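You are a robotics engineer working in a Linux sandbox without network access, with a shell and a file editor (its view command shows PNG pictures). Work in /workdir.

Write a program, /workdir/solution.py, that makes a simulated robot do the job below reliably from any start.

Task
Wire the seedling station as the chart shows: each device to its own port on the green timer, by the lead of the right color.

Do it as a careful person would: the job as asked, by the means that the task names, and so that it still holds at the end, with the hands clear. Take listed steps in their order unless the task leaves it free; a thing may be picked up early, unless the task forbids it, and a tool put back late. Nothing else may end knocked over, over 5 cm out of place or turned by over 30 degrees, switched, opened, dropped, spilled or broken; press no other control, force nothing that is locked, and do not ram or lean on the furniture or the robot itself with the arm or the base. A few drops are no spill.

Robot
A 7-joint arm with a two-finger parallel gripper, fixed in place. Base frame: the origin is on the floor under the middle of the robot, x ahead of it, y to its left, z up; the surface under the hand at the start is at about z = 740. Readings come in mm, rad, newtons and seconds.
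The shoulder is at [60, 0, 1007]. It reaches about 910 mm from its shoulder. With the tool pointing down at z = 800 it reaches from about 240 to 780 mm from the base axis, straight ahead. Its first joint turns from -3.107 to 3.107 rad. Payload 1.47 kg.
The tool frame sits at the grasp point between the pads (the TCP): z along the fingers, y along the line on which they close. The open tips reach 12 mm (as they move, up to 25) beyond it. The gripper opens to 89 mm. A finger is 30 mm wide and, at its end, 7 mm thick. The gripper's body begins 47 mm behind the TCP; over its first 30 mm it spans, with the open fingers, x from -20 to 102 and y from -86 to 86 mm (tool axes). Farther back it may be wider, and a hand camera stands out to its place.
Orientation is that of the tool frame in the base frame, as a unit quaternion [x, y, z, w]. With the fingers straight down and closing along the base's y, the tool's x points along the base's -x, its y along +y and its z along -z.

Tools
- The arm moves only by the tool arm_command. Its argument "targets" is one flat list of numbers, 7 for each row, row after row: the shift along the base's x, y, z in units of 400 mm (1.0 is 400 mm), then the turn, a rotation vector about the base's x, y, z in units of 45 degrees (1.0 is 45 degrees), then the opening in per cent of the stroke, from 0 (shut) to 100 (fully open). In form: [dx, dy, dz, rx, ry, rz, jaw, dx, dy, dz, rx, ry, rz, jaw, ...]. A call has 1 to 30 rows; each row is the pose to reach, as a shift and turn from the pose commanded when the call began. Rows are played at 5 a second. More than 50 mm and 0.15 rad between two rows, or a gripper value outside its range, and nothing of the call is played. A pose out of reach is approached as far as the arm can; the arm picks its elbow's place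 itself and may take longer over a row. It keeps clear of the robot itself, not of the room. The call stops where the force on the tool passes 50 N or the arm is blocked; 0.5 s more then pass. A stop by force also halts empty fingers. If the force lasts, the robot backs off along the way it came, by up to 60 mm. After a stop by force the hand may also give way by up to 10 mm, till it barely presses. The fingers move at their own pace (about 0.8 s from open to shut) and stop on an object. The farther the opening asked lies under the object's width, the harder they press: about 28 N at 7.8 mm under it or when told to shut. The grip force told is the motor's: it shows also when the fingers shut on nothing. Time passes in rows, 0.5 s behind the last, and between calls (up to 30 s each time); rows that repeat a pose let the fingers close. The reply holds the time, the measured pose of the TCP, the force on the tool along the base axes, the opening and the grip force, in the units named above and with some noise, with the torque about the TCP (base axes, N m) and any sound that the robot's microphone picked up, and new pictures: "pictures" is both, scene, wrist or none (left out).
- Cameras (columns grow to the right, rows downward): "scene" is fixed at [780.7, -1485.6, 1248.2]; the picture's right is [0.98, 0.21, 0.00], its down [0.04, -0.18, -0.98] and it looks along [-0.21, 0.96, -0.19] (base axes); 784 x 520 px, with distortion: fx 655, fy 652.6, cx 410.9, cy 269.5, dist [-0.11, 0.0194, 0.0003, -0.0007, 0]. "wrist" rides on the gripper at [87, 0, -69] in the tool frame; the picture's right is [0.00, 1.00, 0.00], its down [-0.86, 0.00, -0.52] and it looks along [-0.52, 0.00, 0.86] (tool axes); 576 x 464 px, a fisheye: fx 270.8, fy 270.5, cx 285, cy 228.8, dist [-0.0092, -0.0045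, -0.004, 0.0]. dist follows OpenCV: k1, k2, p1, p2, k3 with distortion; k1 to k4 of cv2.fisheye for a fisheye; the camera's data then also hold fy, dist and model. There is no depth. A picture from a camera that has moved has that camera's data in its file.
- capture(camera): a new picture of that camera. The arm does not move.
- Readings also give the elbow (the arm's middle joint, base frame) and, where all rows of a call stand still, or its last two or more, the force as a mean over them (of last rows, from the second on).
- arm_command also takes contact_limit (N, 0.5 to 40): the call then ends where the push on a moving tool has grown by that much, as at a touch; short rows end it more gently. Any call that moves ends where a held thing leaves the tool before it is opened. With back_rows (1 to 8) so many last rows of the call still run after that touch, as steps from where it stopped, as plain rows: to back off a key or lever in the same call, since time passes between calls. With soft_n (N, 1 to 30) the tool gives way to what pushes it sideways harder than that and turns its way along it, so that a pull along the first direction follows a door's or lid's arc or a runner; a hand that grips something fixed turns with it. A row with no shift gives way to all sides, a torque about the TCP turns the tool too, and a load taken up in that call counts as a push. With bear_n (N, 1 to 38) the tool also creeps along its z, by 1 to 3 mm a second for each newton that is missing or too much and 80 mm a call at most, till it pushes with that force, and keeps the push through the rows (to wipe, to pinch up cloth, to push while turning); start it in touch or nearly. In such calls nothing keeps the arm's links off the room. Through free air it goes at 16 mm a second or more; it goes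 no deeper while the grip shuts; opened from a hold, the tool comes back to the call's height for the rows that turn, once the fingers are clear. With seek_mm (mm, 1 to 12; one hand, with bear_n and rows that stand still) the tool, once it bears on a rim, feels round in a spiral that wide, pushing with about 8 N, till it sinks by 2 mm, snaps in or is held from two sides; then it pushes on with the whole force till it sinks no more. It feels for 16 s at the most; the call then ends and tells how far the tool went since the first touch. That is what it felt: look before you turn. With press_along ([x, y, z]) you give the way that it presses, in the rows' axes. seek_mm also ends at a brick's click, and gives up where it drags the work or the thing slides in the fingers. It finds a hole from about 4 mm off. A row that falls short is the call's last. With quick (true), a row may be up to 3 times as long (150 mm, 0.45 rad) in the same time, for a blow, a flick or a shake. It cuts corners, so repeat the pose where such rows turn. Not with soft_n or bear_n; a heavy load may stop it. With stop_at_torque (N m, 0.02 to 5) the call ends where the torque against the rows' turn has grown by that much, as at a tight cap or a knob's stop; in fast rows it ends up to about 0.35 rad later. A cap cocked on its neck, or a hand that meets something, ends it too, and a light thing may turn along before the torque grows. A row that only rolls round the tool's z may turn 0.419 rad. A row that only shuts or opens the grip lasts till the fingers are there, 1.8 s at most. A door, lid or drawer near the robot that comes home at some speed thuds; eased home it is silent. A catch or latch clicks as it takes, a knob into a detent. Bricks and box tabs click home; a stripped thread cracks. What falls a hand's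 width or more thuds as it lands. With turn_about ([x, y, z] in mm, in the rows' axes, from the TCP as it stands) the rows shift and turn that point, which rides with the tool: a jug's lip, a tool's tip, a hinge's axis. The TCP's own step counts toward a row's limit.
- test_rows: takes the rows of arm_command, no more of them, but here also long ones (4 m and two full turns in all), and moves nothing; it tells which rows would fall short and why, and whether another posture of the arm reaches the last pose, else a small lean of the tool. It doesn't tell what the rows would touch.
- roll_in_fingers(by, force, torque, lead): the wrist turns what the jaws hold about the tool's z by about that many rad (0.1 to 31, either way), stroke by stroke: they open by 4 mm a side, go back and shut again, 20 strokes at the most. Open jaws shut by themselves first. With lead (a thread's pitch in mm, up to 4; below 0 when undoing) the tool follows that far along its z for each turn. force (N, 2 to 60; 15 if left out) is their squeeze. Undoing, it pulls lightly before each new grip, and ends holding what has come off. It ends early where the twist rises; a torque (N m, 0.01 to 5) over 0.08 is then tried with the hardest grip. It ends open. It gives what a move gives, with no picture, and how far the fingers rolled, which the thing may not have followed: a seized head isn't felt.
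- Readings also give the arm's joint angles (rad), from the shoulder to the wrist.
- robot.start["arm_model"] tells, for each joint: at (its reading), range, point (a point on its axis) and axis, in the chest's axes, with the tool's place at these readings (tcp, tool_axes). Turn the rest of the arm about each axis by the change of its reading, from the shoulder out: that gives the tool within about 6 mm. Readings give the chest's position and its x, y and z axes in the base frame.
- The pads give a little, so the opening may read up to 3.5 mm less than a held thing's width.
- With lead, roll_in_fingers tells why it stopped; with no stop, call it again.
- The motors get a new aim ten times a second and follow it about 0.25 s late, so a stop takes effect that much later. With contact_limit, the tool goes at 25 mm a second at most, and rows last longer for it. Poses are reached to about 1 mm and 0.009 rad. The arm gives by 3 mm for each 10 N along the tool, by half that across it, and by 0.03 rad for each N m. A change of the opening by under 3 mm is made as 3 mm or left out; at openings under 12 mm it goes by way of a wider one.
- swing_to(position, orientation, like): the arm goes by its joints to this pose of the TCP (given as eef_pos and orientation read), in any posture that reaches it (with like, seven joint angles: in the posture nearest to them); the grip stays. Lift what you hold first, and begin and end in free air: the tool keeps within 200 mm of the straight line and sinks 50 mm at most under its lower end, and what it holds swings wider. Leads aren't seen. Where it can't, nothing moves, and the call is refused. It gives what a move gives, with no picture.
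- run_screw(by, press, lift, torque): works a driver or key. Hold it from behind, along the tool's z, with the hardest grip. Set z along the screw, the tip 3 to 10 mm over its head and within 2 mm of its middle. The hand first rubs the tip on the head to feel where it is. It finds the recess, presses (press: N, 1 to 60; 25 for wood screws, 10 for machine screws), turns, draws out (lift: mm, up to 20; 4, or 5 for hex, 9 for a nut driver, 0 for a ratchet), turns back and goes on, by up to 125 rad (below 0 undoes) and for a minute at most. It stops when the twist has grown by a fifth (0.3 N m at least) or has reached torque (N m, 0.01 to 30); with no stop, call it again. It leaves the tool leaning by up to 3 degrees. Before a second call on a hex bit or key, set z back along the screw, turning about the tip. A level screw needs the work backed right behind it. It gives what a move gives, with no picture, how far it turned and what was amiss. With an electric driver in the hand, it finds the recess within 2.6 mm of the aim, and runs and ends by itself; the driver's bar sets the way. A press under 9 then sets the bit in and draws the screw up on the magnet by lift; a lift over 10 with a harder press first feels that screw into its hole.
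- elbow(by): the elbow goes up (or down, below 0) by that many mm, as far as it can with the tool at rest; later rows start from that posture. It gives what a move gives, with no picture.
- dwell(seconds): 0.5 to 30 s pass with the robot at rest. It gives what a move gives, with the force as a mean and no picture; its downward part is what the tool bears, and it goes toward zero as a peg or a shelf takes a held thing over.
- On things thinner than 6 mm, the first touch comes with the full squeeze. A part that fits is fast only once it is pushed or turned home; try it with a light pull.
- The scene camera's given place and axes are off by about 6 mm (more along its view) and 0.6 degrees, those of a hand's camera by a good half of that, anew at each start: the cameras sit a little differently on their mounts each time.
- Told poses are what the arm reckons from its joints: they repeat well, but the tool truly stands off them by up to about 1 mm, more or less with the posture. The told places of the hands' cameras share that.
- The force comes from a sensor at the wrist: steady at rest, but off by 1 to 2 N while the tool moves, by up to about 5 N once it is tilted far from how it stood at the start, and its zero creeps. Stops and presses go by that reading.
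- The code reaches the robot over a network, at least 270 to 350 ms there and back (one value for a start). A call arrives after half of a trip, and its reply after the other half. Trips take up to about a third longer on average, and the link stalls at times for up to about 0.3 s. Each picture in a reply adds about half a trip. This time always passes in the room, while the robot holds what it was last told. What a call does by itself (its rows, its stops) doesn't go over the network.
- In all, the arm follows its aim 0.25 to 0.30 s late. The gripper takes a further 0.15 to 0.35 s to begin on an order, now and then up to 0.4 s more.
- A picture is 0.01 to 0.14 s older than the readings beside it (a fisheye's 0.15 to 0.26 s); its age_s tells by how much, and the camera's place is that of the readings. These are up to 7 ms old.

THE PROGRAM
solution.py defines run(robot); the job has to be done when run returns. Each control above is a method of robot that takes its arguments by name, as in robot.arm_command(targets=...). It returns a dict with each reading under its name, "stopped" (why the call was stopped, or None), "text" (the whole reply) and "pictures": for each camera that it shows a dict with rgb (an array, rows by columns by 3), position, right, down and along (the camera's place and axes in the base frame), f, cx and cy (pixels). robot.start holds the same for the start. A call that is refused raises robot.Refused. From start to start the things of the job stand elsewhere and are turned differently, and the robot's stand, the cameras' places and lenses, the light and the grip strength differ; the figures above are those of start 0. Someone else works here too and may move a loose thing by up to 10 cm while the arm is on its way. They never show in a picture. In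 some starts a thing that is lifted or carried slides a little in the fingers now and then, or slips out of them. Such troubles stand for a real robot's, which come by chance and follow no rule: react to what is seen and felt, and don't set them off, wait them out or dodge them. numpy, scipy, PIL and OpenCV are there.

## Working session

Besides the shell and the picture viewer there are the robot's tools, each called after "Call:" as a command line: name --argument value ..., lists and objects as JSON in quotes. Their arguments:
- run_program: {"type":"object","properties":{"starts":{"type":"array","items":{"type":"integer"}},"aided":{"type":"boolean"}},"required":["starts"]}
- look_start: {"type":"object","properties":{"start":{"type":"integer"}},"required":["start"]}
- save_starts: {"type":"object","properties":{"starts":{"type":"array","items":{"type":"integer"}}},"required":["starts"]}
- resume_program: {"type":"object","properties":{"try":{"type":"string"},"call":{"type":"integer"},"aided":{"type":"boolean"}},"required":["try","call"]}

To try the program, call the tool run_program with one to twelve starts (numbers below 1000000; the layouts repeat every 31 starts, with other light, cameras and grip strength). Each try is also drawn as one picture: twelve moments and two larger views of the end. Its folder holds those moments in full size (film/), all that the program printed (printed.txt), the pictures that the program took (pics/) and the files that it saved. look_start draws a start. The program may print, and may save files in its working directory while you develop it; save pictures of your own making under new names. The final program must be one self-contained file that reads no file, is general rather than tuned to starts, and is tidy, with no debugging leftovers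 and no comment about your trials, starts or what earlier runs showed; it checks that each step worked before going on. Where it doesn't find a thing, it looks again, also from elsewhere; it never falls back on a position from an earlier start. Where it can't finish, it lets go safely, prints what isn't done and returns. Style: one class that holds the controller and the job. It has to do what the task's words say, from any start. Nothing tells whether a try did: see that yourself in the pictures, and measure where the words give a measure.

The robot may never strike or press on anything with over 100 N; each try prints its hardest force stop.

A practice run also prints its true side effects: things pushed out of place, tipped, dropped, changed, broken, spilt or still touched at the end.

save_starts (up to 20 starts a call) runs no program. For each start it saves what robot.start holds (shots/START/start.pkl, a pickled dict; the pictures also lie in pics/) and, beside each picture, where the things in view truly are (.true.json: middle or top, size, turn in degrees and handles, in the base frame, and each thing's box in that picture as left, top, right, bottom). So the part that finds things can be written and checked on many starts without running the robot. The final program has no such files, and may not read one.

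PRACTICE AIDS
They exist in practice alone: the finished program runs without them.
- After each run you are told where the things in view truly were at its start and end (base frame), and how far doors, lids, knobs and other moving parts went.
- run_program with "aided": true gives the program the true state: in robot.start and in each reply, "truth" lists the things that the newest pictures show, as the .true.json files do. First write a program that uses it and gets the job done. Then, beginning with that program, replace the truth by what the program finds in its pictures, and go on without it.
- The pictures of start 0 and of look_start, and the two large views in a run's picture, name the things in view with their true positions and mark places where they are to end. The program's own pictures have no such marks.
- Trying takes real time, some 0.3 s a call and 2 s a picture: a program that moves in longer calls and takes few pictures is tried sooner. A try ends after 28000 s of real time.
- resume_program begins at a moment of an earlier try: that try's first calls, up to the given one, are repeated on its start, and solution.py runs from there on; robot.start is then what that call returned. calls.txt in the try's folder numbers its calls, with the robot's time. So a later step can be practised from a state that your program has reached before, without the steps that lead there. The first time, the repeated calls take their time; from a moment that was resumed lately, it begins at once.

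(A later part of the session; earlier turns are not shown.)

```bash
cd /workdir && ls && wc -l parts/*.py && cat parts/00_head.py parts/10_motion.py parts/20_camera.py
```

```text
__pycache__
br.py
br.sh
build.sh
cal0.py
cs.py
dev.py
devsol.py
geo.py
job.py
mont.py
ortho.py
parts
parts_v2
pics
proto.py
runs
sheet.py
shots
show.py
solution.py
st0.pkl
st0.py
start0
sv.py
t1.py
t2.py
t3.py
t4.py
tg.py
tp.py
v
wire.py
wr.py
   80 parts/00_head.py
  243 parts/10_motion.py
   55 parts/20_camera.py
  130 parts/30_station.py
  177 parts/40_leads.py
  196 parts/50_grips.py
  154 parts/60_handling.py
   29 parts/70_job.py
    3 parts/99_tail.py
 1067 total
"""Wires the seedling station: four leads, each from a timer port to its device.

Places are given in the station's frame, in mm: u into the front faces, v to
the left along them, h above the table, from the foot of the timer's front.
A hand pose is (u, v, h, yaw, tilt, roll) of the point that holds a plug's axis.
Yaw is where a held plug points, tilt leans the finger tips that way, and roll
leans them to the left of it (degrees).
"""
from contextlib import suppress
from functools import lru_cache
from itertools import product
from types import SimpleNamespace

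import cv2
import numpy as np
from scipy import ndimage
from scipy.optimize import least_squares, minimize
from scipy.sparse.csgraph import dijkstra
from scipy.spatial.distance import cdist
from scipy.spatial.transform import Rotation


class SeedlingWiring:
    # The station: its sockets from left to right, and the wiring on its chart.
    SOCKETS = {"heat mat": 236.5, "grow lamp": 157.5, "timer FAN": 78.0, "timer LAMP": 26.0,
               "timer PROBE": -26.0, "timer HEAT": -78.0, "soil probe": -157.5, "fan": -236.5}
    CHART = {"yellow": ("timer LAMP", "grow lamp"), "red": ("timer HEAT", "heat mat"),
             "blue": ("timer PROBE", "soil probe"), "white": ("timer FAN", "fan")}
    SOCKET_HEIGHT = 40.0
    TABLE_Z = 740.0
    BENCH = (-195.0, 300.0, -580.0, 590.0)
    # Solids as (u0, u1, v0, v1, h0, h1).
    CHART_ZONE = np.array([(172 + 0.3 * h, 400, -460, 150, h, h + 40) for h in range(0, 280, 40)])
    SOLIDS = np.array([
        (0, 80, -108, 108, 0, 115),       # timer
        (0, 60, 204, 269, 0, 76),         # heat mat controller
        (0, 80, 125, 190, 0, 76),         # lamp base
        (0, 80, -190, -125, 0, 76),       # probe box
        (0, 80, -269, -204, 0, 76),       # fan base
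        (33, 70, -291, -182, 100, 162),   # fan ring
        (33, 70, -278, -195, 76, 186),
        (102, 184, -197, -115, 0, 72),    # pot
        (50, 150, -163, -151, 72, 135),   # probe wire
        (48, 110, 150, 165, 76, 190),     # lamp arm
        (100, 330, 150, 165, 160, 340),
        (185, 380, 165, 308, 0, 62),      # seed tray
        (26, 54, 269, 290, 0, 7),         # screw tabs
        (26, 54, -290, -269, 0, 7),
    ], float)

    # A lead. Its plug's body, sleeve and first bit of cord as (back, front, half width, heights).
    CORD_RADIUS = 2.0
    PLUG_WIDTH = 16.0
    PLUG_SHAPE = ((-15, 15, 8, (0, 4, 8, 12, 16)), (-26, -15, 4, (6, 10)), (-36, -26, 2, (7,)))

    # The robot.
    SHOULDER = np.array([60.0, 0.0, 1007.0])
    GRIP_DEPTH = 20.5    # from the TCP to a held plug's axis
    TIP_DEPTH = 25.0     # from the TCP to the tips, at small openings
    STROKE = 89.0
    TILT = 10.0
    SETBACK = 6.0        # from a plug's middle back to where it is held
    HOVER = 60.0         # how far from a grip the hand takes its last look
    DRAG_HEIGHT = 30.0
    LANE = -120.0        # u of the free lane in front of the station

    def __init__(self, robot):
        self.robot = robot
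        self.reply = robot.start
        self.station = np.zeros(3)       # x, y and yaw in the base frame
        self.mount = np.zeros(6)         # correction of the wrist camera's turn and place
        self.jaw = self.STROKE
        self.follow_arm()
        self.seated = {}                 # socket: colour of the plug in it
        self.cords = {colour: np.zeros((0, 2)) for colour in self.CHART}    # points where a lead showed
        self.last_seen = {}              # colour: where its loose end was last
        self.plugs = []                  # the loose plugs of the lead in work
        self.failures = []               # grips on it that came to nothing, each with a weight
        self.drags = 0                   # how often it has been moved

    # ------------------------------------------------------------------ frames

    @staticmethod
    def heading(yaw):
        return np.array([np.cos(np.radians(yaw)), np.sin(np.radians(yaw))])

    @staticmethod
    def direction(way):
        return np.degrees(np.arctan2(way[..., 1], way[..., 0]))

    @staticmethod
    def wrap(angle):
        return (angle + 180.0) % 360.0 - 180.0

    @staticmethod
    def tool_turn(pose):
        return Rotation.from_euler("ZXY", [pose[3], pose[5], 180.0 - pose[4]], degrees=True)

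    @staticmethod
    def shifted(pose, du=0.0, dv=0.0, dh=0.0):
        return pose + np.array([du, dv, dh, 0, 0, 0])

    def backed(self, pose, distance):
        """The pose, drawn back along the fingers."""
        return self.shifted(pose, *self.tool_turn(pose).apply([0, 0, -distance]))

    def station_frame(self, station=None):
        x, y, yaw = self.station if station is None else station
        return np.array([x, y, self.TABLE_Z]), Rotation.from_euler("z", yaw, degrees=True)

    def to_base(self, pose):
        """The TCP's place and turn in the base frame for a hand pose."""
        origin, frame = self.station_frame()
        turn = frame * self.tool_turn(pose)
        return origin + frame.apply(pose[:3]) - turn.apply([0, 0, self.GRIP_DEPTH]), turn

    def to_pose(self, place, turn):
        origin, frame = self.station_frame()
        yaw, roll, pitch = (frame.inv() * turn).as_euler("ZXY", degrees=True)
        near = self.aim_yaw - self.station[2]
        point = frame.inv().apply(place + turn.apply([0, 0, self.GRIP_DEPTH]) - origin)
        return np.r_[point, near + self.wrap(yaw - near), self.wrap(180.0 - pitch), roll]

    def aim(self):
        return self.to_pose(self.aim_place, self.aim_turn)

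    def measured(self):
        return self.to_pose(np.array(self.reply["eef_pos"]),
                            Rotation.from_quat(self.reply["orientation"]))

    def follow_arm(self):
        """Takes the measured pose as the aim, with the whole turns that the last joint has made."""
        self.aim_place = np.array(self.reply["eef_pos"], float)
        self.aim_turn = Rotation.from_quat(self.reply["orientation"])
        yaw = self.aim_turn.as_euler("ZXY", degrees=True)[0]
        near = self.direction(self.aim_place - self.SHOULDER) + 180 - np.degrees(self.reply["joint angles"][6])
        self.aim_yaw = near + self.wrap(yaw - near)

    def force(self):
        force = self.reply.get("mean force", self.reply["force"])
        return self.station_frame()[1].inv().apply(force)

    def shoulder(self):
        (x, y), (cos, sin) = self.SHOULDER[:2] - self.station[:2], self.heading(self.station[2])
        return np.array([cos * x + sin * y, cos * y - sin * x, self.SHOULDER[2] - self.TABLE_Z])

    def bearing(self, point):
        """The direction in which a point lies from the shoulder."""
        return self.direction(np.asarray(point[:2]) - self.shoulder()[:2])

    def wound(self, pose, slack=9.0):
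        """The pose with the whole turns of yaw that the last joint allows, nearest to the present.

        The joint's stops lie where the hand points straight away from the shoulder;
        the elbow makes up for a little slack beyond them.
        """
        bearing, now = self.bearing(pose), self.aim()[3]
        offset = self.wrap(pose[3] - bearing)
        yaws = [bearing + turn for turn in (offset, offset + 360) if -slack <= turn <= 360 + slack]
        return np.r_[pose[:3], min(yaws, key=lambda yaw: abs(yaw - now)), pose[4:]]

    def stretch(self, pose):
        """The distance from the shoulder to the wrist."""
        along = self.tool_turn(pose).apply([0, 0, 1])
        span = pose[:3] - (247 + self.GRIP_DEPTH) * along - self.shoulder()
        axial = span @ along
        return np.hypot(np.linalg.norm(span - axial * along) - 76, axial)

    def in_reach(self, pose, slack=0.0):
        return 155 - slack < self.stretch(pose) < 630 + slack

    def pulled_in(self, pose):
        """The pose, brought toward the shoulder or away from it till the arm reaches it."""
        pose = np.array(pose, float)
        outward = self.heading(self.bearing(pose))
        for _ in range(100):
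            if self.in_reach(pose):
                break
            pose[:2] += outward * (5 if self.stretch(pose) < 400 else -5)
        return pose

    # ------------------------------------------------------------------ room for the hand

    def hand_solids(self, jaw):
        """The hand's body and fingers as boxes in the tool frame, at an opening in mm."""
        half = jaw / 2
        tip = self.TIP_DEPTH - 13 * max(0.0, (jaw - 20) / 69) ** 2
        body = [(-38, 38, -52, 52, -160, -70), (-46, 46, -46, 46, -250, -160),
                (30, 103, -20, 20, -110, -47), (-66, -38, -22, 22, -140, -92)]
        fingers = [(-16, 16, *sorted((side * half, side * (half + reach))), top, bottom)
                   for side in (-1, 1)
                   for reach, top, bottom in ((7, tip - 20, tip), (14, tip - 48, tip - 16),
                                              (26, tip - 75, tip - 42), (45, -100, tip - 62))]
        return np.array(body, float), np.array(fingers, float)

    @lru_cache(maxsize=None)
    def hand_points(self, jaw):
        """Points on the hand's surface, from the grip point, in the tool's axes."""
        points = []
        for box in np.vstack(self.hand_solids(jaw)).reshape(-1, 3, 2):
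            ticks = [np.linspace(low, high, 2 + int((high - low) // 28)) for low, high in box]
            block = self.grid(*ticks).reshape(-1, 3)
            points.append(block[((block == box[:, 0]) | (block == box[:, 1])).any(1)])
        return np.vstack(points) - [0, 0, self.GRIP_DEPTH]

    def solids(self):
        """The station's solids and the plugs that are in it."""
        plugs = [(-42, 0, self.SOCKETS[name] - 9, self.SOCKETS[name] + 9, 31, 49) for name in self.seated]
        return np.vstack([self.SOLIDS, *plugs])

    @staticmethod
    def distance_to(boxes, points):
        squares = 0.0
        for axis in range(3):
            x = points[:, axis, None]
            squares += np.maximum(np.maximum(boxes[:, 2 * axis] - x, x - boxes[:, 2 * axis + 1]), 0) ** 2
        return np.sqrt(squares.min(1))

    def clearance(self, pose, jaw):
        """How far the hand stays from the station and its chart."""
        points = self.hand_points(round(jaw)) @ self.tool_turn(pose).as_matrix().T + pose[:3]
        return self.distance_to(np.vstack([self.solids(), self.CHART_ZONE]), points).min()

    def room_along(self, poses, jaw):
        """The least clearance on a way; below 0 if a part of it is out of reach."""
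        room = np.inf
        for start, goal in zip(poses, poses[1:]):
            change = goal - start
            count = 2 + int(max(np.linalg.norm(change[:3]) / 15, np.linalg.norm(change[3:]) / 8))
            for pose in np.linspace(start, goal, count)[1:]:
                room = min(room, self.clearance(pose, jaw) if self.in_reach(pose, 6) else -1)
                if room <= 0:
                    return room
        return room

    # ------------------------------------------------------------------ motion

    def move(self, *poses, jaw=None, step=45.0, rest=0, picture=False, **options):
        """Goes through the poses in straight lines; tells whether it got to the last."""
        self.jaw = self.jaw if jaw is None else jaw
        path, last = [], self.aim()
        for pose in poses:
            change = pose - last
            turn = np.radians(abs(change[3:]).sum())
            count = int(np.ceil(max((np.linalg.norm(change[:3]) + 25 * turn) / step, turn / 0.135)))
            path += [last + change * (i + 1) / count for i in range(count)]
            last = pose
        path += [last] * max(rest, 2 * picture, not path)
        for first in range(0, len(path), 30):
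            if picture and first + 30 >= len(path):
                options["pictures"] = "wrist"
            if not self.play(path[first:first + 30], **options):
                return False
        return True

    def play(self, path, pressing=False, **options):
        """Sends one call. The next one starts from the measured pose, unless a push is kept up."""
        goals = [self.to_base(pose) for pose in path]
        rows = [np.r_[(place - self.aim_place) / 400,
                      (turn * self.aim_turn.inv()).as_rotvec() / (np.pi / 4),
                      np.clip(100 * self.jaw / self.STROKE, 0, 100)] for place, turn in goals]
        self.reply = self.robot.arm_command(targets=np.ravel(rows).tolist(), **options)
        arrived = not self.reply["stopped"] and "out of reach" not in self.reply["text"]
        self.follow_arm()
        if arrived and pressing:
            self.aim_place, self.aim_turn = goals[-1]
        return arrived

    def routes(self, start, goal, heights, by_lane):
        """Ways from pose to pose that go up, over or along the lane, and down; the shorter first."""
        for height in heights:
            up, over = (self.pulled_in(self.backed(p, max(0.0, height - p[2]))) for p in (start, goal))
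            if not by_lane:
                yield [up, over, goal]
            for wide in (0, 40, 80):
                out, back = (self.pulled_in(self.shifted(p, dv=np.sign(p[1]) * wide * (p[0] > -30)))
                             for p in (up, over))
                leave, enter = (np.r_[min(p[0], self.LANE), p[1], height, p[3:5], 0] for p in (out, back))
                lane = [self.pulled_in(pose) for pose in np.linspace(leave, enter, 5)]
                yield [up, out, *lane, back, over, goal]

    def route(self, goal, heights, by_lane=False):
        """The first way to a pose on which the hand is free, else the one with the most room."""
        start, best = self.aim(), (-np.inf, None)
        jaw = max(self.jaw, self.reply["opening"])
        enough = max(2.0, min(15.0, self.clearance(start, jaw), self.clearance(goal, jaw)) - 3)
        for way in self.routes(start, goal, heights, by_lane):
            room = self.room_along([start, *way], jaw)
            if room >= enough:
                return way
            best = max(best, (room, way), key=lambda option: option[0])
        return best[1]

    def travel(self, goal, jaw=None, **options):
        """Takes the empty hand to a pose. It narrows before it goes, and opens when it is there."""
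        jaw = self.jaw if jaw is None else jaw
        self.jaw = min(self.jaw, jaw)
        goal = self.wound(np.array(goal, float))
        change = goal - self.aim()
        near = np.hypot(*change[:2]) < 70 and abs(change[3]) < 60
        way = self.route(goal, (50, 110, 170, 230)[not near:])
        if jaw > self.jaw:
            return self.move(*way) and self.move(jaw=jaw, **options)
        return self.move(*way, **options)

    def raise_elbow(self):
        """Undoes the elbow's sideways drift, which else takes the first joint to its stop."""
        if abs(self.reply["joint angles"][2]) > 0.7:
            self.reply = self.robot.elbow(by=200)
            self.follow_arm()
        if abs(self.reply["joint angles"][2]) > 1.3:
            pose = self.aim()
            offset = np.clip(pose[3] - self.bearing(pose), 30, 330)
            pose = self.pulled_in([self.LANE, pose[1], 280, 0, 0, 0])
            pose[3] = self.bearing(pose) + offset
            self.move(*self.route(pose, (110, 170)))
            like = [np.radians(self.direction(self.aim_place - self.SHOULDER)), 0, 0, 2, 0, 1,
                    np.radians(180 - offset)]
            with suppress(self.robot.Refused):
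                self.reply = self.robot.swing_to(position=self.reply["eef_pos"], like=list(map(float, like)),
                                                 orientation=self.reply["orientation"])
                self.follow_arm()

    # ------------------------------------------------------------------ camera

    def view(self, shot=None, station=None, mount=None):
        """A wrist picture with its corrected camera, in the station's frame."""
        shot = self.reply["pictures"]["wrist"] if shot is None else shot
        mount = self.mount if mount is None else mount
        origin, frame = self.station_frame(station)
        told = np.array([shot["right"], shot["down"], shot["along"]], float)
        axes = Rotation.from_rotvec(mount[:3]).as_matrix() @ told @ frame.as_matrix()
        eye = frame.inv().apply(shot["position"] + mount[3:] @ told - origin)
        return SimpleNamespace(shot=shot, rgb=shot["rgb"], axes=axes, eye=eye)

    def look(self, pose=None, **options):
        """The view from a pose, or from as near to it as the arm got."""
        if pose is None or not self.travel(pose, picture=True, **options):
            self.move(picture=True)
        if "wrist" not in self.reply.get("pictures", {}):
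            return self.view(self.robot.capture(camera="wrist")["pictures"]["wrist"])
        return self.view()

    @staticmethod
    def lens(shot, angle):
        return angle * np.polyval([*shot["dist"][3::-1], 1.0], angle * angle)

    def project(self, view, points):
        shot = view.shot
        x, y, z = np.moveaxis((points - view.eye) @ view.axes.T, -1, 0)
        radius = np.hypot(x, y) + 1e-9
        scale = self.lens(shot, np.minimum(np.arctan2(radius, z), 1.4)) / radius
        return np.stack([shot["cx"] + shot["f"] * scale * x, shot["cy"] + shot["fy"] * scale * y], -1)

    def rays(self, view, pixels):
        shot = view.shot
        x, y = (pixels[..., 0] - shot["cx"]) / shot["f"], (pixels[..., 1] - shot["cy"]) / shot["fy"]
        radius = np.hypot(x, y) + 1e-9
        angle = radius
        for _ in range(4):
            angle = angle * radius / self.lens(shot, np.minimum(angle, 1.4))
        side = np.sin(angle) / radius
        return np.stack([side * x, side * y, np.cos(angle)], -1) @ view.axes

    def sample(self, view, image, points):
        """An image's values where a grid of points shows in it."""
        pixels = self.project(view, points).astype(np.float32)
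        return cv2.remap(image, pixels[..., 0], pixels[..., 1], cv2.INTER_LINEAR)

    @staticmethod
    def grid(us, vs, hs):
        return np.stack(np.meshgrid(us, vs, hs, indexing="ij"), -1).astype(float)

    @staticmethod
    def above(value, level, width):
        """A soft threshold."""
        return 0.5 + 0.5 * np.tanh((value - level) / (2 * width))
```

```bash
cd /workdir && cat parts/30_station.py parts/40_leads.py
```

```text
    # ------------------------------------------------------------------ the station

    def guess_station(self, shot):
        """Fits the colours of the row of boxes to a picture: (score, [x, y, yaw])."""
        view = self.view(shot, station=np.zeros(3))
        image = cv2.GaussianBlur(view.rgb.astype(np.float32), (0, 0), 1.0) + 6
        r, g, b = np.log(image).transpose(2, 0, 1)
        light, above = image.mean(2), self.above
        wood = above(r - b, 0.35, 0.08) * above(r - g, 0.05, 0.04) * above(light, 45, 8)
        green = above(g - r, 0.18, 0.05) * above(g - b, 0.1, 0.05)
        blue = above(b - r, 0.45, 0.1) * above(b - g, 0.1, 0.05)
        white = above(0.4, abs(r - b), 0.06) * above(0.18, abs(r - g), 0.04) * above(light, 85, 10)
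        dark = above(65, light, 8) * above(light, 10, 2) * (1 - green) * (1 - blue)
        across = np.linspace(-100, 100, 9)
        parts = [(green, 3.0, self.grid([6, 40, 74], across, [114])),
                 (green, 1.0, self.grid([0], across, [8, 40])),
                 (blue, 1.5, self.grid([6, 40, 74], [-183, -157, -131], [75])),
                 (white, 1.5, self.grid([6, 35, 74], [183, 157, 131], [75])),
                 (dark, 1.0, self.grid([6, 30, 54], [210, 236, 262], [75])),
                 (dark, 0.5, self.grid([5, 25], [-210, -236, -262], [75])),
                 (wood, 2.0, self.grid([-12, -80], np.linspace(-260, 260, 12), [0]))]

        def scores(guesses):
            x, y, yaw = guesses.T[:, :, None]
            cos, sin = np.cos(np.radians(yaw)), np.sin(np.radians(yaw))
            total = 0.0
            for mask, weight, points in parts:
                u, v, h = points.reshape(-1, 3).T
                placed = np.stack([x + cos * u - sin * v, y + sin * u + cos * v, 0 * x + h], -1)
                total = total + weight * self.sample(view, mask, placed).mean(1)
            return total

        rays = self.rays(view, 6.0 * np.argwhere(green[::6, ::6] > 0.6)[:, ::-1])
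        rays = rays[rays[:, 2] < -0.1]
        seeds = (view.eye + rays * (114 - view.eye[2]) / rays[:, 2:])[:, :2]
        seeds = 25 * np.unique(np.round(seeds[np.hypot(*seeds.T) < 900] / 25), axis=0)
        if not len(seeds):
            return 0.0, np.zeros(3)
        guesses = np.array([[*(seed - 40 * self.heading(yaw)), yaw] for seed in seeds
                            for yaw in self.direction(seed) + np.arange(-50, 51, 6)])
        steps = self.grid(*[np.arange(-2, 3)] * 3).reshape(-1, 3) * [1, 1, 0.23]
        results = []
        for guess in guesses[np.argsort(-scores(guesses))[:5]]:
            for size in (12, 6, 3, 1.5):
                near = scores(guess + size * steps)
                guess = guess + size * steps[near.argmax()]
            results.append((near.max(), guess))
        return max(results, key=lambda result: result[0])

    def find_sockets(self, view, names, span):
        """The pixels of those sockets that show as rings within span mm of their places."""
        pitch, size = 0.4, 15
        y, x = np.mgrid[-size:size + 1, -size:size + 1] * pitch
        radius = np.hypot(x, y)
        disc = radius < 6
        shapes = [disc, x, y] + [np.exp(-0.5 * ((radius - r) / 0.6) ** 2) for r in np.arange(0, 6.1, 0.75)]
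        basis = np.linalg.qr(np.array([(shape * disc).ravel() for shape in shapes]).T)[0]
        kernels = basis.T.reshape(-1, *disc.shape).astype(np.float32)
        grey = view.rgb.astype(np.float32).mean(2)
        ticks = np.arange(-span - 6, span + 6.1, pitch)
        found = {}
        for name in names:
            points = self.grid([0], self.SOCKETS[name] + ticks, self.SOCKET_HEIGHT + ticks)[0]
            patch = self.sample(view, grey, points)
            patch -= patch.mean()
            energy = [cv2.filter2D(patch, -1, kernel) ** 2 for kernel in kernels]
            total = cv2.filter2D(patch * patch, -1, disc.astype(np.float32)) - sum(energy[:3])
            roundness = (sum(energy[3:]) / (total + 2.0 * disc.sum()))[size:-size, size:-size]
            peak = np.array(np.unravel_index(roundness.argmax(), roundness.shape))
            if roundness.max() > 0.7 and peak.min() > 0 and peak.max() < len(roundness) - 1:
                near = roundness[peak[0] - 1:peak[0] + 2, peak[1] - 1:peak[1] + 2]
                shift = [(a - c) / (2 * (a - 2 * b + c)) for a, b, c in (near[:, 1], near[1])]
                point = points[tuple(peak + size)] + np.r_[0, shift] * pitch
                found[name] = self.project(view, point)
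        return found

    def socket_place(self, name):
        return np.array([0.0, self.SOCKETS[name], self.SOCKET_HEIGHT])

    def fit_station(self, sightings):
        """Fits the station's place and the camera's mount to (shot, sockets) pairs.

        Returns how many sockets then lie where they were seen.
        """
        guess = self.station.copy()

        def misses(x):
            return np.vstack([
                self.project(self.view(shot, x[:3], x[3:]), np.array([*map(self.socket_place, found)]))
                - np.array([*found.values()]) for shot, found in sightings if found])

        def residuals(x):
            return np.r_[misses(x).ravel() / 0.5, (x[:3] - guess) / [30, 30, 5], x[3:6] / 0.005, x[6:] / [3, 3, 6]]

        x = np.r_[self.station, self.mount]
        for loss in ("soft_l1", "cauchy"):
            x = least_squares(residuals, x, loss=loss, f_scale=2.0, x_scale="jac").x
        self.station, self.mount = x[:3], x[3:]
        return int((np.linalg.norm(misses(x), axis=1) < 1.5).sum())

    def find_station(self):
        """Finds the station by its colours, then measures it by its sockets."""
        score, guess = self.guess_station(self.robot.start["pictures"]["wrist"])
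        for bearing in (20, -25, 60, -60):
            if score > 6.0:
                break
            pose = np.r_[self.SHOULDER[:2] + 330 * self.heading(bearing), 340, bearing + 15, 0, 0]
            self.move(self.wound(pose))
            score, guess = self.guess_station(self.look().shot)
        if score <= 6.0:
            return False
        self.station = guess
        for _ in range(3):
            side = 1 if self.aim()[3] - self.bearing(self.aim()) > 180 else -1
            overview = self.look(self.pulled_in([-100, side * 60, 170, -side * 10, 5, 0]))
            score, guess = self.guess_station(overview.shot)
            if score > 6.0:
                self.station = guess
            sightings = []
            for v, h, yaw, span in ((30, 95, -15, 14), (170, 80, -5, 6), (-40, 85, -35, 5), (-170, 80, 20, 5)):
                view = self.look(self.pulled_in([-90, side * v, h, side * yaw, self.TILT, 0]))
                sightings.append((view.shot, self.find_sockets(view, self.SOCKETS, span)))
                if len(sightings[0][1]) < 3:
                    break
                matched = self.fit_station(sightings)
            else:
                if matched >= 12:
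                    return True
        return False

    # ------------------------------------------------------------------ seeing the leads

    @staticmethod
    def behind(eye, points, boxes):
        """Which points are hidden from the eye by one of the boxes."""
        way = (points - eye)[..., None, :] + 1e-9
        low, high = (boxes[:, 0::2] - eye) / way, (boxes[:, 1::2] - eye) / way
        enter, leave = np.minimum(low, high).max(-1), np.maximum(low, high).min(-1)
        return ((enter < leave) & (leave > 0) & (enter < 1)).any(-1)

    def in_sight(self, view, points):
        """Which points show well in the picture that was just taken."""
        pose = self.measured()
        turn = self.tool_turn(pose).as_matrix()
        eye, local = ((p - pose[:3]) @ turn + [0, 0, self.GRIP_DEPTH] for p in (view.eye, points))
        fingers = self.hand_solids(self.reply["opening"])[1]
        pixels, way = self.project(view, points), points - view.eye
        distance = np.linalg.norm(way, axis=-1)
        return ((pixels > 2).all(-1) & (pixels < np.array(view.rgb.shape[1::-1]) - 3).all(-1)
                & (way @ view.axes[2] > 0.48 * distance) & (distance < np.minimum(480, -2.2 * way[..., 2]))
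                & ~self.behind(eye, local, fingers)
                & ~self.behind(view.eye, points, self.solids()))

    def map_table(self, view):
        """The table from above, a pixel to the mm: what is seen, and where each lead's colour is."""
        u0, u1, v0, v1 = self.BENCH
        points = self.grid(np.arange(u0, u1), np.arange(v0, v1), [self.CORD_RADIUS])[:, :, 0]
        seen = cv2.resize(self.in_sight(view, points[1::3, 1::3]).astype(np.uint8),
                          points.shape[1::-1], interpolation=cv2.INTER_NEAREST) > 0
        rgb = cv2.GaussianBlur(self.sample(view, view.rgb, points).astype(np.float32), (0, 0), 0.7)
        r, g, b = np.log(rgb + 8).transpose(2, 0, 1)
        tones = np.dstack([r - g, g - b, g - 4.0])
        tones[~seen] = np.median(tones[seen], axis=0) if seen.any() else 0
        wood = cv2.medianBlur(np.clip(128.5 + 80 * tones[::3, ::3], 0, 255).astype(np.uint8), 25)
        wood = (cv2.resize(wood.astype(np.float32), seen.shape[::-1]) - 128) / 80
        redder, yellower, lighter = (tones - wood).transpose(2, 0, 1)
        bluer, above = -redder - yellower, self.above
        chart = (points[..., 0] > self.CHART_ZONE[0, 0]) & (points[..., 1] < self.CHART_ZONE[0, 3])
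        colours = {"red": above(redder, 0.33, 0.05),
                   "blue": above(bluer, 0.6, 0.08) * above(-lighter - redder, 0.25, 0.05) * above(b - r, -0.2, 0.05),
                   "yellow": above(yellower, 0.26, 0.035) * above(lighter, -0.45, 0.05),
                   "white": (above(bluer, 0.24, 0.035) * above(lighter - yellower, 0.25, 0.06)
                             * above(lighter + redder, -0.2, 0.05) * ~chart)}
        colours = {name: mask * seen for name, mask in colours.items()}
        disc = cv2.getStructuringElement(cv2.MORPH_ELLIPSE, (13, 13))
        thick = [cv2.morphologyEx(mask, cv2.MORPH_OPEN, disc) for mask in colours.values()]
        return SimpleNamespace(eye=view.eye, seen=seen, points=points[..., :2], rgb=rgb, colours=colours,
                               taken=np.max([*colours.values()], axis=0), thick=np.max(thick, axis=0))

    def outline(self, eye, plug, points):
        """How far points of the table's map lie outside a plug (u, v, yaw) as the eye sees it."""
        along = self.heading(plug[2])
        axes = np.array([along, [-along[1], along[0]]])
        local, local_eye = (points - plug[:2]) @ axes.T, axes @ (eye[:2] - plug[:2])
        distance = np.inf
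        for back, front, half, heights in self.PLUG_SHAPE:
            for height in heights:
                share = (height - self.CORD_RADIUS) / (eye[2] - self.CORD_RADIUS)
                x, y = np.moveaxis(local + share * (local_eye - local), -1, 0)
                distance = np.minimum(distance, np.maximum(np.maximum(back - x, x - front), abs(y) - half))
        return distance

    def on_map(self, layer, points):
        """A layer of the table's map at some points."""
        cells = np.moveaxis(points - self.BENCH[::2], -1, 0)
        return ndimage.map_coordinates(layer, cells, order=1, output=float)

    def tail(self, table, colour, plug):
        """How surely a cord leaves the back of a plug: 0 for none, 0.5 where that is hidden."""
        along = self.heading(plug[2])
        back, side = np.meshgrid(np.arange(20.0, 46, 2), np.linspace(-1, 1, 9))
        points = plug[:2] - back[..., None] * along + (side * (back - 12) / 5)[..., None] * [-along[1], along[0]]
        points = points + (points - table.eye[:2]) * 4 / table.eye[2]
        hidden = 1 - self.on_map(table.seen, points)
        return (self.on_map(table.colours[colour], points) + 0.5 * hidden).max(0).mean()

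    def fit_plug(self, table, colour, cell):
        """Fits a plug's outline to the colour round a cell of the map."""
        window = tuple(slice(max(0, i - 42), i + 43, 2) for i in cell)
        mask, seen, points = table.colours[colour][window], table.seen[window], table.points[window]
        middle = table.points[tuple(cell)]
        middle = middle + (table.eye[:2] - middle) * 6 / table.eye[2]

        def match(plug):
            distance = self.outline(table.eye, plug, points) - np.clip(plug[3], -0.5, 2.5)
            inside, near = self.above(-distance, 0, 0.4), self.above(-distance, -6, 0.5)
            common = (inside * mask).sum()
            return common / ((inside * (0.5 + 0.5 * seen)).sum() + (near * mask).sum() - common)

        def merit(plug):
            return match(plug) + 0.3 * self.tail(table, colour, plug)

        starts = [np.r_[middle + shift * self.heading(yaw), yaw, 1.0]
                  for yaw in range(0, 360, 15) for shift in (-5, 0, 5)]
        starts.sort(key=merit, reverse=True)
        other_way = next(start for start in starts if abs(self.wrap(start[2] - starts[0][2])) > 120)
        steps = np.vstack([np.zeros(4), np.diag([2, 2, 7, 0.7])])
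        fits = [minimize(lambda plug: -match(plug), start, method="Nelder-Mead",
                         options={"initial_simplex": start + steps, "xatol": 0.2, "fatol": 0.002}).x
                for start in (starts[0], other_way)]
        second, best = sorted(fits, key=merit)
        return SimpleNamespace(colour=colour, place=best[:3], match=match(best), sure=merit(best) - merit(second),
                               tail=self.tail(table, colour, best), fresh=True)

    def find_plugs(self, table, colour):
        """The loose plugs of a colour, the best match first."""
        fill = cv2.GaussianBlur(table.colours[colour].astype(np.float32), (0, 0), 6)
        cells = np.argwhere((fill > 0.5) & (fill == ndimage.maximum_filter(fill, 17)))
        cells = sorted(cells, key=lambda cell: -fill[tuple(cell)])[:6]
        plugs = [self.fit_plug(table, colour, cell) for cell in cells]
        return self.distinct(plug for plug in plugs if plug.match > 0.58 and plug.tail > 0.35)

    @staticmethod
    def distinct(plugs):
        kept = []
        for plug in sorted(plugs, key=lambda plug: -plug.match):
            if all(np.hypot(*(plug.place - other.place)[:2]) > 17 for other in kept):
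                kept.append(plug)
        return kept

    def find_cord(self, table, colour):
        """Straight bits of a lead's cord, as (u, v, yaw)."""
        points = table.points[table.colours[colour] > 0.6]
        bits = []
        for seed in points[np.unique(points // 14, axis=0, return_index=True)[1]]:
            near = points[np.linalg.norm(points - seed, axis=1) < 16]
            if len(near) > 50:
                spread, axes = np.linalg.eigh(np.cov(near.T))
                if spread[0] < 9 and spread[1] > 55:
                    bits.append(np.r_[near.mean(0), self.direction(axes[:, 1])])
        return np.reshape(bits, (-1, 3))

    def survey(self, pose, colour, jaw):
        """Maps the table from a pose, and brings what is known of the cords and of a lead's plugs up to date."""
        table = self.map_table(self.look(pose, jaw=jaw))
        for name, mask in table.colours.items():
            cells, counts = np.unique(table.points[mask > 0.6] // 7, axis=0, return_counts=True)
            old = self.cords[name]
            self.cords[name] = np.vstack([old[self.on_map(table.seen, old) < 0.5], 7 * cells[counts > 8] + 3.5])
        around = 18 * self.grid([-1, 0, 1], [-1, 0, 1], [0]).reshape(-1, 3)[:, :2]
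        unseen = [SimpleNamespace(**{**vars(plug), "fresh": False}) for plug in self.plugs
                  if self.on_map(table.seen, plug.place[:2] + around).min() < 0.5]
        self.plugs = self.distinct(self.find_plugs(table, colour) + unseen)[:self.loose_ends(colour)]
        if self.plugs:
            self.last_seen[colour] = self.plugs[0].place[:2]
        return table

    def lead_length(self, colour):
        port, device = self.CHART[colour]
        return abs(self.SOCKETS[port] - self.SOCKETS[device]) + 270

    def loose_ends(self, colour):
        return 2 - list(self.seated.values()).count(colour)

    def tails(self, colour):
        """Where a lead's cord leaves its seated plugs."""
        return [np.array([-42.0, self.SOCKETS[name]]) for name in self.seated if self.seated[name] == colour]

    def along_cord(self, colour, starts, ends):
        """The lengths of cord from some points of a lead to others; gaps count threefold."""
        nodes = np.vstack([starts, ends, self.cords[colour]])
        steps = cdist(nodes, nodes) + 1e-6
        lengths = dijkstra(np.where(steps < 16, steps, 3 * steps - 32), indices=range(len(starts)))
        return lengths[:, len(starts):len(starts) + len(ends)]

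    def hidden_plug(self, colour):
        """A guess at a plug that doesn't show: just beyond the far end of its cord."""
        points = self.cords[colour]
        points = points[(cdist(points, points) < 25).sum(1) > 3]
        if len(points) < 10:
            return None
        starts = [plug.place[:2] for plug in self.plugs] + self.tails(colour)
        lengths = self.along_cord(colour, starts or [points[points[:, 0].argmin()]], points)
        end = points[lengths.min(0).argmax()]
        yaw = self.direction(end - points[np.linalg.norm(points - end, axis=1) < 45].mean(0))
        return SimpleNamespace(colour=colour, place=np.r_[end + 25 * self.heading(yaw), yaw], match=0.0, fresh=False)
```

```bash
cd /workdir && cat parts/50_grips.py
```

```text
    # ------------------------------------------------------------------ choosing a grip

    def tip_height(self, pose, jaw):
        """The grip point's height when, turned as in a pose, the finger tips touch the table."""
        slope = abs(self.tool_turn(pose).as_matrix()[2])
        return slope @ [15, jaw / 2 + 7, self.TIP_DEPTH - self.GRIP_DEPTH]

    def grip_pose(self, point, turn, jaw, lift):
        """The pose of a grip with the tips that far off the table, and the hand's room on the way to it."""
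        pose = np.r_[point, 0, turn]
        pose[2] = self.tip_height(pose, jaw) + lift
        way = (pose, self.backed(pose, self.HOVER / 2), self.backed(pose, self.HOVER))
        room = np.inf if all(map(self.in_reach, way[::2])) else 0.0
        for step in way:
            room = room and min(room, self.clearance(step, jaw))
        return pose, room

    def direct_pose(self, place, jaw=28.0, lift=1.2):
        """The best way to hold a plug (u, v, yaw) for plugging it in, as (cost, pose), or None."""
        point = place[:2] - self.SETBACK * self.heading(place[2])
        for tilt in (self.TILT, 15.0, 20.0):
            pose, room = self.grip_pose(point, (place[2], tilt, 0), jaw, lift)
            if room > 5:
                return (tilt - self.TILT) / 10 + 10 / room, pose
        return None

    def footprint(self, point, yaw, jaw):
        """Points of the table, a mm apart, over which the fingers land and shut."""
        along = self.heading(yaw)
        local = self.grid(np.arange(-16, 17), np.arange(-jaw / 2 - 7.5, jaw / 2 + 8), [0]).reshape(-1, 3)[:, :2]
        return point + local @ [along, [-along[1], along[0]]]

    def clutter(self, table, plug, point, yaw, jaw):
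        """What else lies under the fingers at a plug, in sq. mm: flat on the table, and as high as the plug."""
        points = self.footprint(point, yaw, jaw)
        distance = self.outline(table.eye, plug.place, points)
        taken, thick, own = (self.on_map(layer, points) > 0.6
                             for layer in (table.taken, table.thick, table.colours[plug.colour]))
        across = self.on_map(table.taken - table.colours[plug.colour], points) > 0.8
        return (taken & (distance > 3.5)).sum(), (thick & (distance > 3.5)).sum() + (across & (distance < -3)).sum()

    def new_grip(self, kind, plug, pose, jaw, cost, leash=0.0):
        """A grip, whose cost includes the way to it and its earlier failures."""
        change = self.backed(self.wound(pose), self.HOVER) - self.aim()
        way = np.hypot(*change[:2]) + 0.5 * abs(change[3:]).sum()
        cost += min(way / 20, 1.2 + way / 600)
        for failed, weight in self.failures:
            if (failed.kind == kind and np.hypot(*(pose - failed.pose)[:2]) < (30 if kind == "cord" else 10)
                    and abs(self.wrap(2 * (pose - failed.pose)[3])) < 40):
                cost += weight
        return SimpleNamespace(kind=kind, plug=plug, pose=pose, jaw=jaw, cost=cost, leash=leash, way=None)

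    def direct_grips(self, table, plug):
        """Grips from which a plug can go straight into a socket. The tips stay above cords that lie by it."""
        point = plug.place[:2] - self.SETBACK * self.heading(plug.place[2])
        for jaw in (32.0, 26.0, 21.0) if plug.match > 0.62 else ():
            flat, high = self.clutter(table, plug, point, plug.place[2], jaw)
            found = high < 15 and self.direct_pose(plug.place, jaw, 1.2 if flat < 8 else 4.8)
            if found:
                cost = found[0] + (32 - jaw) / 12 + 0.8 * (flat >= 8) + 5 * (0.85 - plug.match)
                yield self.new_grip("direct", plug, found[1], jaw, cost)

    def plug_grips(self, table, plug, thorough):
        """Grips that serve only to move a plug: by one end, askew, or leaning away from the station."""
        leans = sorted((abs(tilt) / 30 + abs(roll) / 10, tilt, roll)
                       for tilt, roll in product(range(-24, 25, 6), repeat=2))
        holds = [(0, 0), (0, -25), (0, 25), (0, -50), (0, 50), (-18, 0), (18, 0)]
        for (shift, skew), back in product(holds, (0, 180)) if plug.match > 0.6 else ():
            point = plug.place[:2] + shift * self.heading(plug.place[2])
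            yaw, jaw = plug.place[2] + skew + back, 26.0 + abs(skew) / 2
            flat, high = self.clutter(table, plug, point, yaw, jaw)
            for cost, tilt, roll in leans if high < (60 if thorough else 15) else ():
                if abs(roll) + abs(skew) / 4 + 12 * (flat >= 8) > 25:
                    continue
                pose, room = self.grip_pose(point, (yaw, tilt, roll), jaw, 0.8 if flat < 8 else 4.5)
                if room > (3 if thorough else 6):
                    cost += 4 + abs(skew) / 25 + abs(shift) / 15 + high / 20 + (flat >= 8) + 12 / room
                    yield self.new_grip("plug", plug, pose, jaw, cost)
                    break

    def cord_grips(self, table, plugs, thorough):
        """Grips on a cord, by which its plugs can be drawn into the open."""
        colour = plugs[0].colour
        bits = self.find_cord(table, colour)
        leashes = self.along_cord(colour, [plug.place[:2] for plug in plugs], bits[:, :2])
        for bit, index, leash in zip(bits, leashes.argmin(0), leashes.min(0)):
            aloft = any(np.hypot(*(bit[:2] - tail)) < 70 for tail in self.tails(colour))
            if aloft or not 50 < leash < self.lead_length(colour) - 120:
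                continue
            for skew, lean in product((0, -35, 35), (0, 10, 20)):
                jaw = 22.0 + abs(skew) / 2.5
                points = self.footprint(bit[:2], bit[2] + skew, jaw)
                beside = abs((points - bit[:2]) @ self.heading(bit[2] + 90)) > 7
                clutter = (self.on_map(table.taken, points[beside]) > 0.6).sum()
                options = []
                for back, tilt in product((0, 180), {lean, -lean}) if clutter < (150 if thorough else 12) else ():
                    pose, room = self.grip_pose(bit[:2], (bit[2] + skew + back, tilt, 0), jaw, 0.0)
                    if room > 6:
                        cost = 6 + abs(leash - 70) / 100 + abs(skew) / 30 + lean / 10 + 12 / room + clutter / 30
                        options.append(self.new_grip("cord", plugs[index], pose, jaw, cost, leash))
                yield from options
                if options:
                    break

    def choose_grip(self, table, colour, thorough):
        """The best grip on a lead, with the way to move it unless it serves to plug it in; or None."""
        plugs = list(self.plugs)
        guess = len(plugs) < self.loose_ends(colour) and self.hidden_plug(colour)
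        if guess and (thorough or (guess.place[0] > 30 and abs(guess.place[1]) < 325)):
            plugs.append(guess)
        cornered = [plug for plug in plugs if not self.direct_pose(plug.place)]
        grips = [grip for plug in plugs for grip in self.direct_grips(table, plug)]
        for grip in grips:
            # The other plug is better drawn out of a corner first, while its cord lies in the open.
            others = [plug for plug in plugs if plug is not grip.plug]
            grip.cost += 2.5 * any(abs(plug.place[1]) < abs(grip.plug.place[1]) for plug in others)
            grip.cost += max(0, 16 - 4 * self.drags) * any(plug is other for plug in others for other in cornered)
        if plugs and min([grip.cost for grip in grips], default=np.inf) > 6:
            helps = [grip for plug in plugs for grip in self.plug_grips(table, plug, thorough)]
            helps += self.cord_grips(table, plugs, thorough)
            for plug, kind in product(plugs, ("plug", "cord")):
                alike = [grip for grip in helps if grip.plug is plug and grip.kind == kind]
                if alike:
                    grip = min(alike, key=lambda grip: grip.cost)
                    cost, grip.way = self.plan_drag(grip, [other for other in plugs if other is not plug])
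                    grip.cost += cost
                    grips += [grip] if grip.way else []
        return min(grips, key=lambda grip: grip.cost, default=None)

    def trail(self, start, goals, place, leash):
        """Where a plug (u, v, yaw) ends that trails behind the hand, and how much it rubs along the station."""
        places, rubs = np.tile(place[:2], (len(goals), 1)), np.zeros(len(goals))
        for share in np.linspace(0, 1, 21)[1:]:
            cord = places - (start[:2] + share * (goals - start[:2])) + 1e-6
            places = places - cord * np.maximum(0, 1 - leash / np.linalg.norm(cord, axis=1))[:, None]
            rubs += np.maximum(0, 20 - self.distance_to(self.SOLIDS, np.c_[places, np.full(len(places), 5)]))
        if leash:
            return np.c_[places, self.direction(places - goals)], rubs
        yaw = place[2] + self.wrap(2 * (start[3] - place[2])) / 2
        return np.c_[places, np.full(len(places), yaw)], rubs

    def plan_drag(self, grip, others):
        """How to move a grip so that its plug, and the lead's other one, lie in the open: (cost, way)."""
        start, place, colour = self.wound(grip.pose), grip.plug.place, grip.plug.colour
        goals = self.grid(np.arange(-200, 130, 25), np.arange(-550, 551, 25), [0]).reshape(-1, 3)[:, :2]
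        lengths = np.linalg.norm(goals - start[:2], axis=1)
        keep = (lengths > 30) & (lengths < 300)
        for tail in self.tails(colour):
            slack = max(np.hypot(*(start[:2] - tail)) + 20, self.lead_length(colour) - grip.leash - 130)
            keep &= np.linalg.norm(goals - tail, axis=1) < slack
        goals, lengths = goals[keep], lengths[keep]

        span = place[:2] - start[:2]
        ends, rubs = self.trail(start, goals, place, min(grip.leash, 1.1 * np.hypot(*span)))
        turns = self.wrap(ends[:, 2] - self.direction(span)) * (grip.leash > 0)
        cords = np.vstack([(1e4, 0), *(self.cords[other] for other in self.CHART if other != colour)])
        own = np.vstack([(1e4, 0), self.cords[colour]])
        costs = (lengths / 200 + rubs / 60 + abs(turns) / 90
                 + np.maximum(0, 30 - cdist(ends[:, :2], cords).min(1)) / 12
                 + np.maximum(0, 25 - cdist(ends[:, :2], own).min(1)) / 12 * (grip.leash == 0)
                 + np.maximum(0, 25 - cdist((goals + start[:2]) / 2, cords).min(1)) / 30
                 + np.maximum(0, 45 - np.linalg.norm(ends[:, :2] - place[:2], axis=1)) / 10
                 + np.maximum(0, self.BENCH[0] + 75 - ends[:, 0]) / 8
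                 + np.maximum(0, abs(ends[:, 1]) - 520) / 8)
        outcomes = [ends]
        for other in others:
            # A lead is stiff: held near its bend, it moves as a whole, and its plugs close up.
            whole = grip.leash > 0.2 * self.lead_length(colour)
            reach = 1.05 * np.hypot(*(other.place[:2] - start[:2]))
            outcomes.append(self.trail(start, goals, other.place, reach)[0] if whole
                            else np.tile(other.place, (len(goals), 1)))
            gaps = np.linalg.norm((outcomes[-1] - ends)[:, :2], axis=1)
            across = self.heading((self.direction(span) if grip.leash else place[2]) + 90)
            toward = (goals - start[:2]) @ across * np.sign((other.place - place)[:2] @ across)
            costs += np.maximum(0, (30 if whole else 55) - gaps) / 6 + np.maximum(0, toward) / 50

        @lru_cache(maxsize=None)
        def is_cornered(*cell):
            return not self.direct_pose(np.multiply(cell, (8, 8, 12)))

        best = (np.inf, None)
        lifted = self.backed(start, max(0.0, self.DRAG_HEIGHT - start[2]))
        errors = np.array([(0, 0, 0), (20, 0, 15), (20, 0, -15), (0, 20, 0), (0, -20, 0)])
        for i in np.argsort(costs):
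            if costs[i] >= best[0]:
                break
            goal = np.r_[goals[i], lifted[2], start[3] + turns[i], start[4], 0]
            goal[3] = np.clip(goal[3], self.bearing(goal), self.bearing(goal) + 360)
            cost = costs[i] + sum(weight * is_cornered(*np.round(end / (8, 8, 12)))
                                  for weight, outcome in zip((1.2, 0.6), outcomes) for end in outcome[i] + errors)
            halfway = np.r_[(lifted[:4] + goal[:4]) / 2, lifted[4:]]
            way = [lifted, halfway, goal, self.shifted(goal, dh=8 - goal[2])]
            if cost < best[0] and self.room_along(way, 32.0) > min(6, self.clearance(lifted, 32.0) - 1):
                best = (cost, way[:3])
        return best
```

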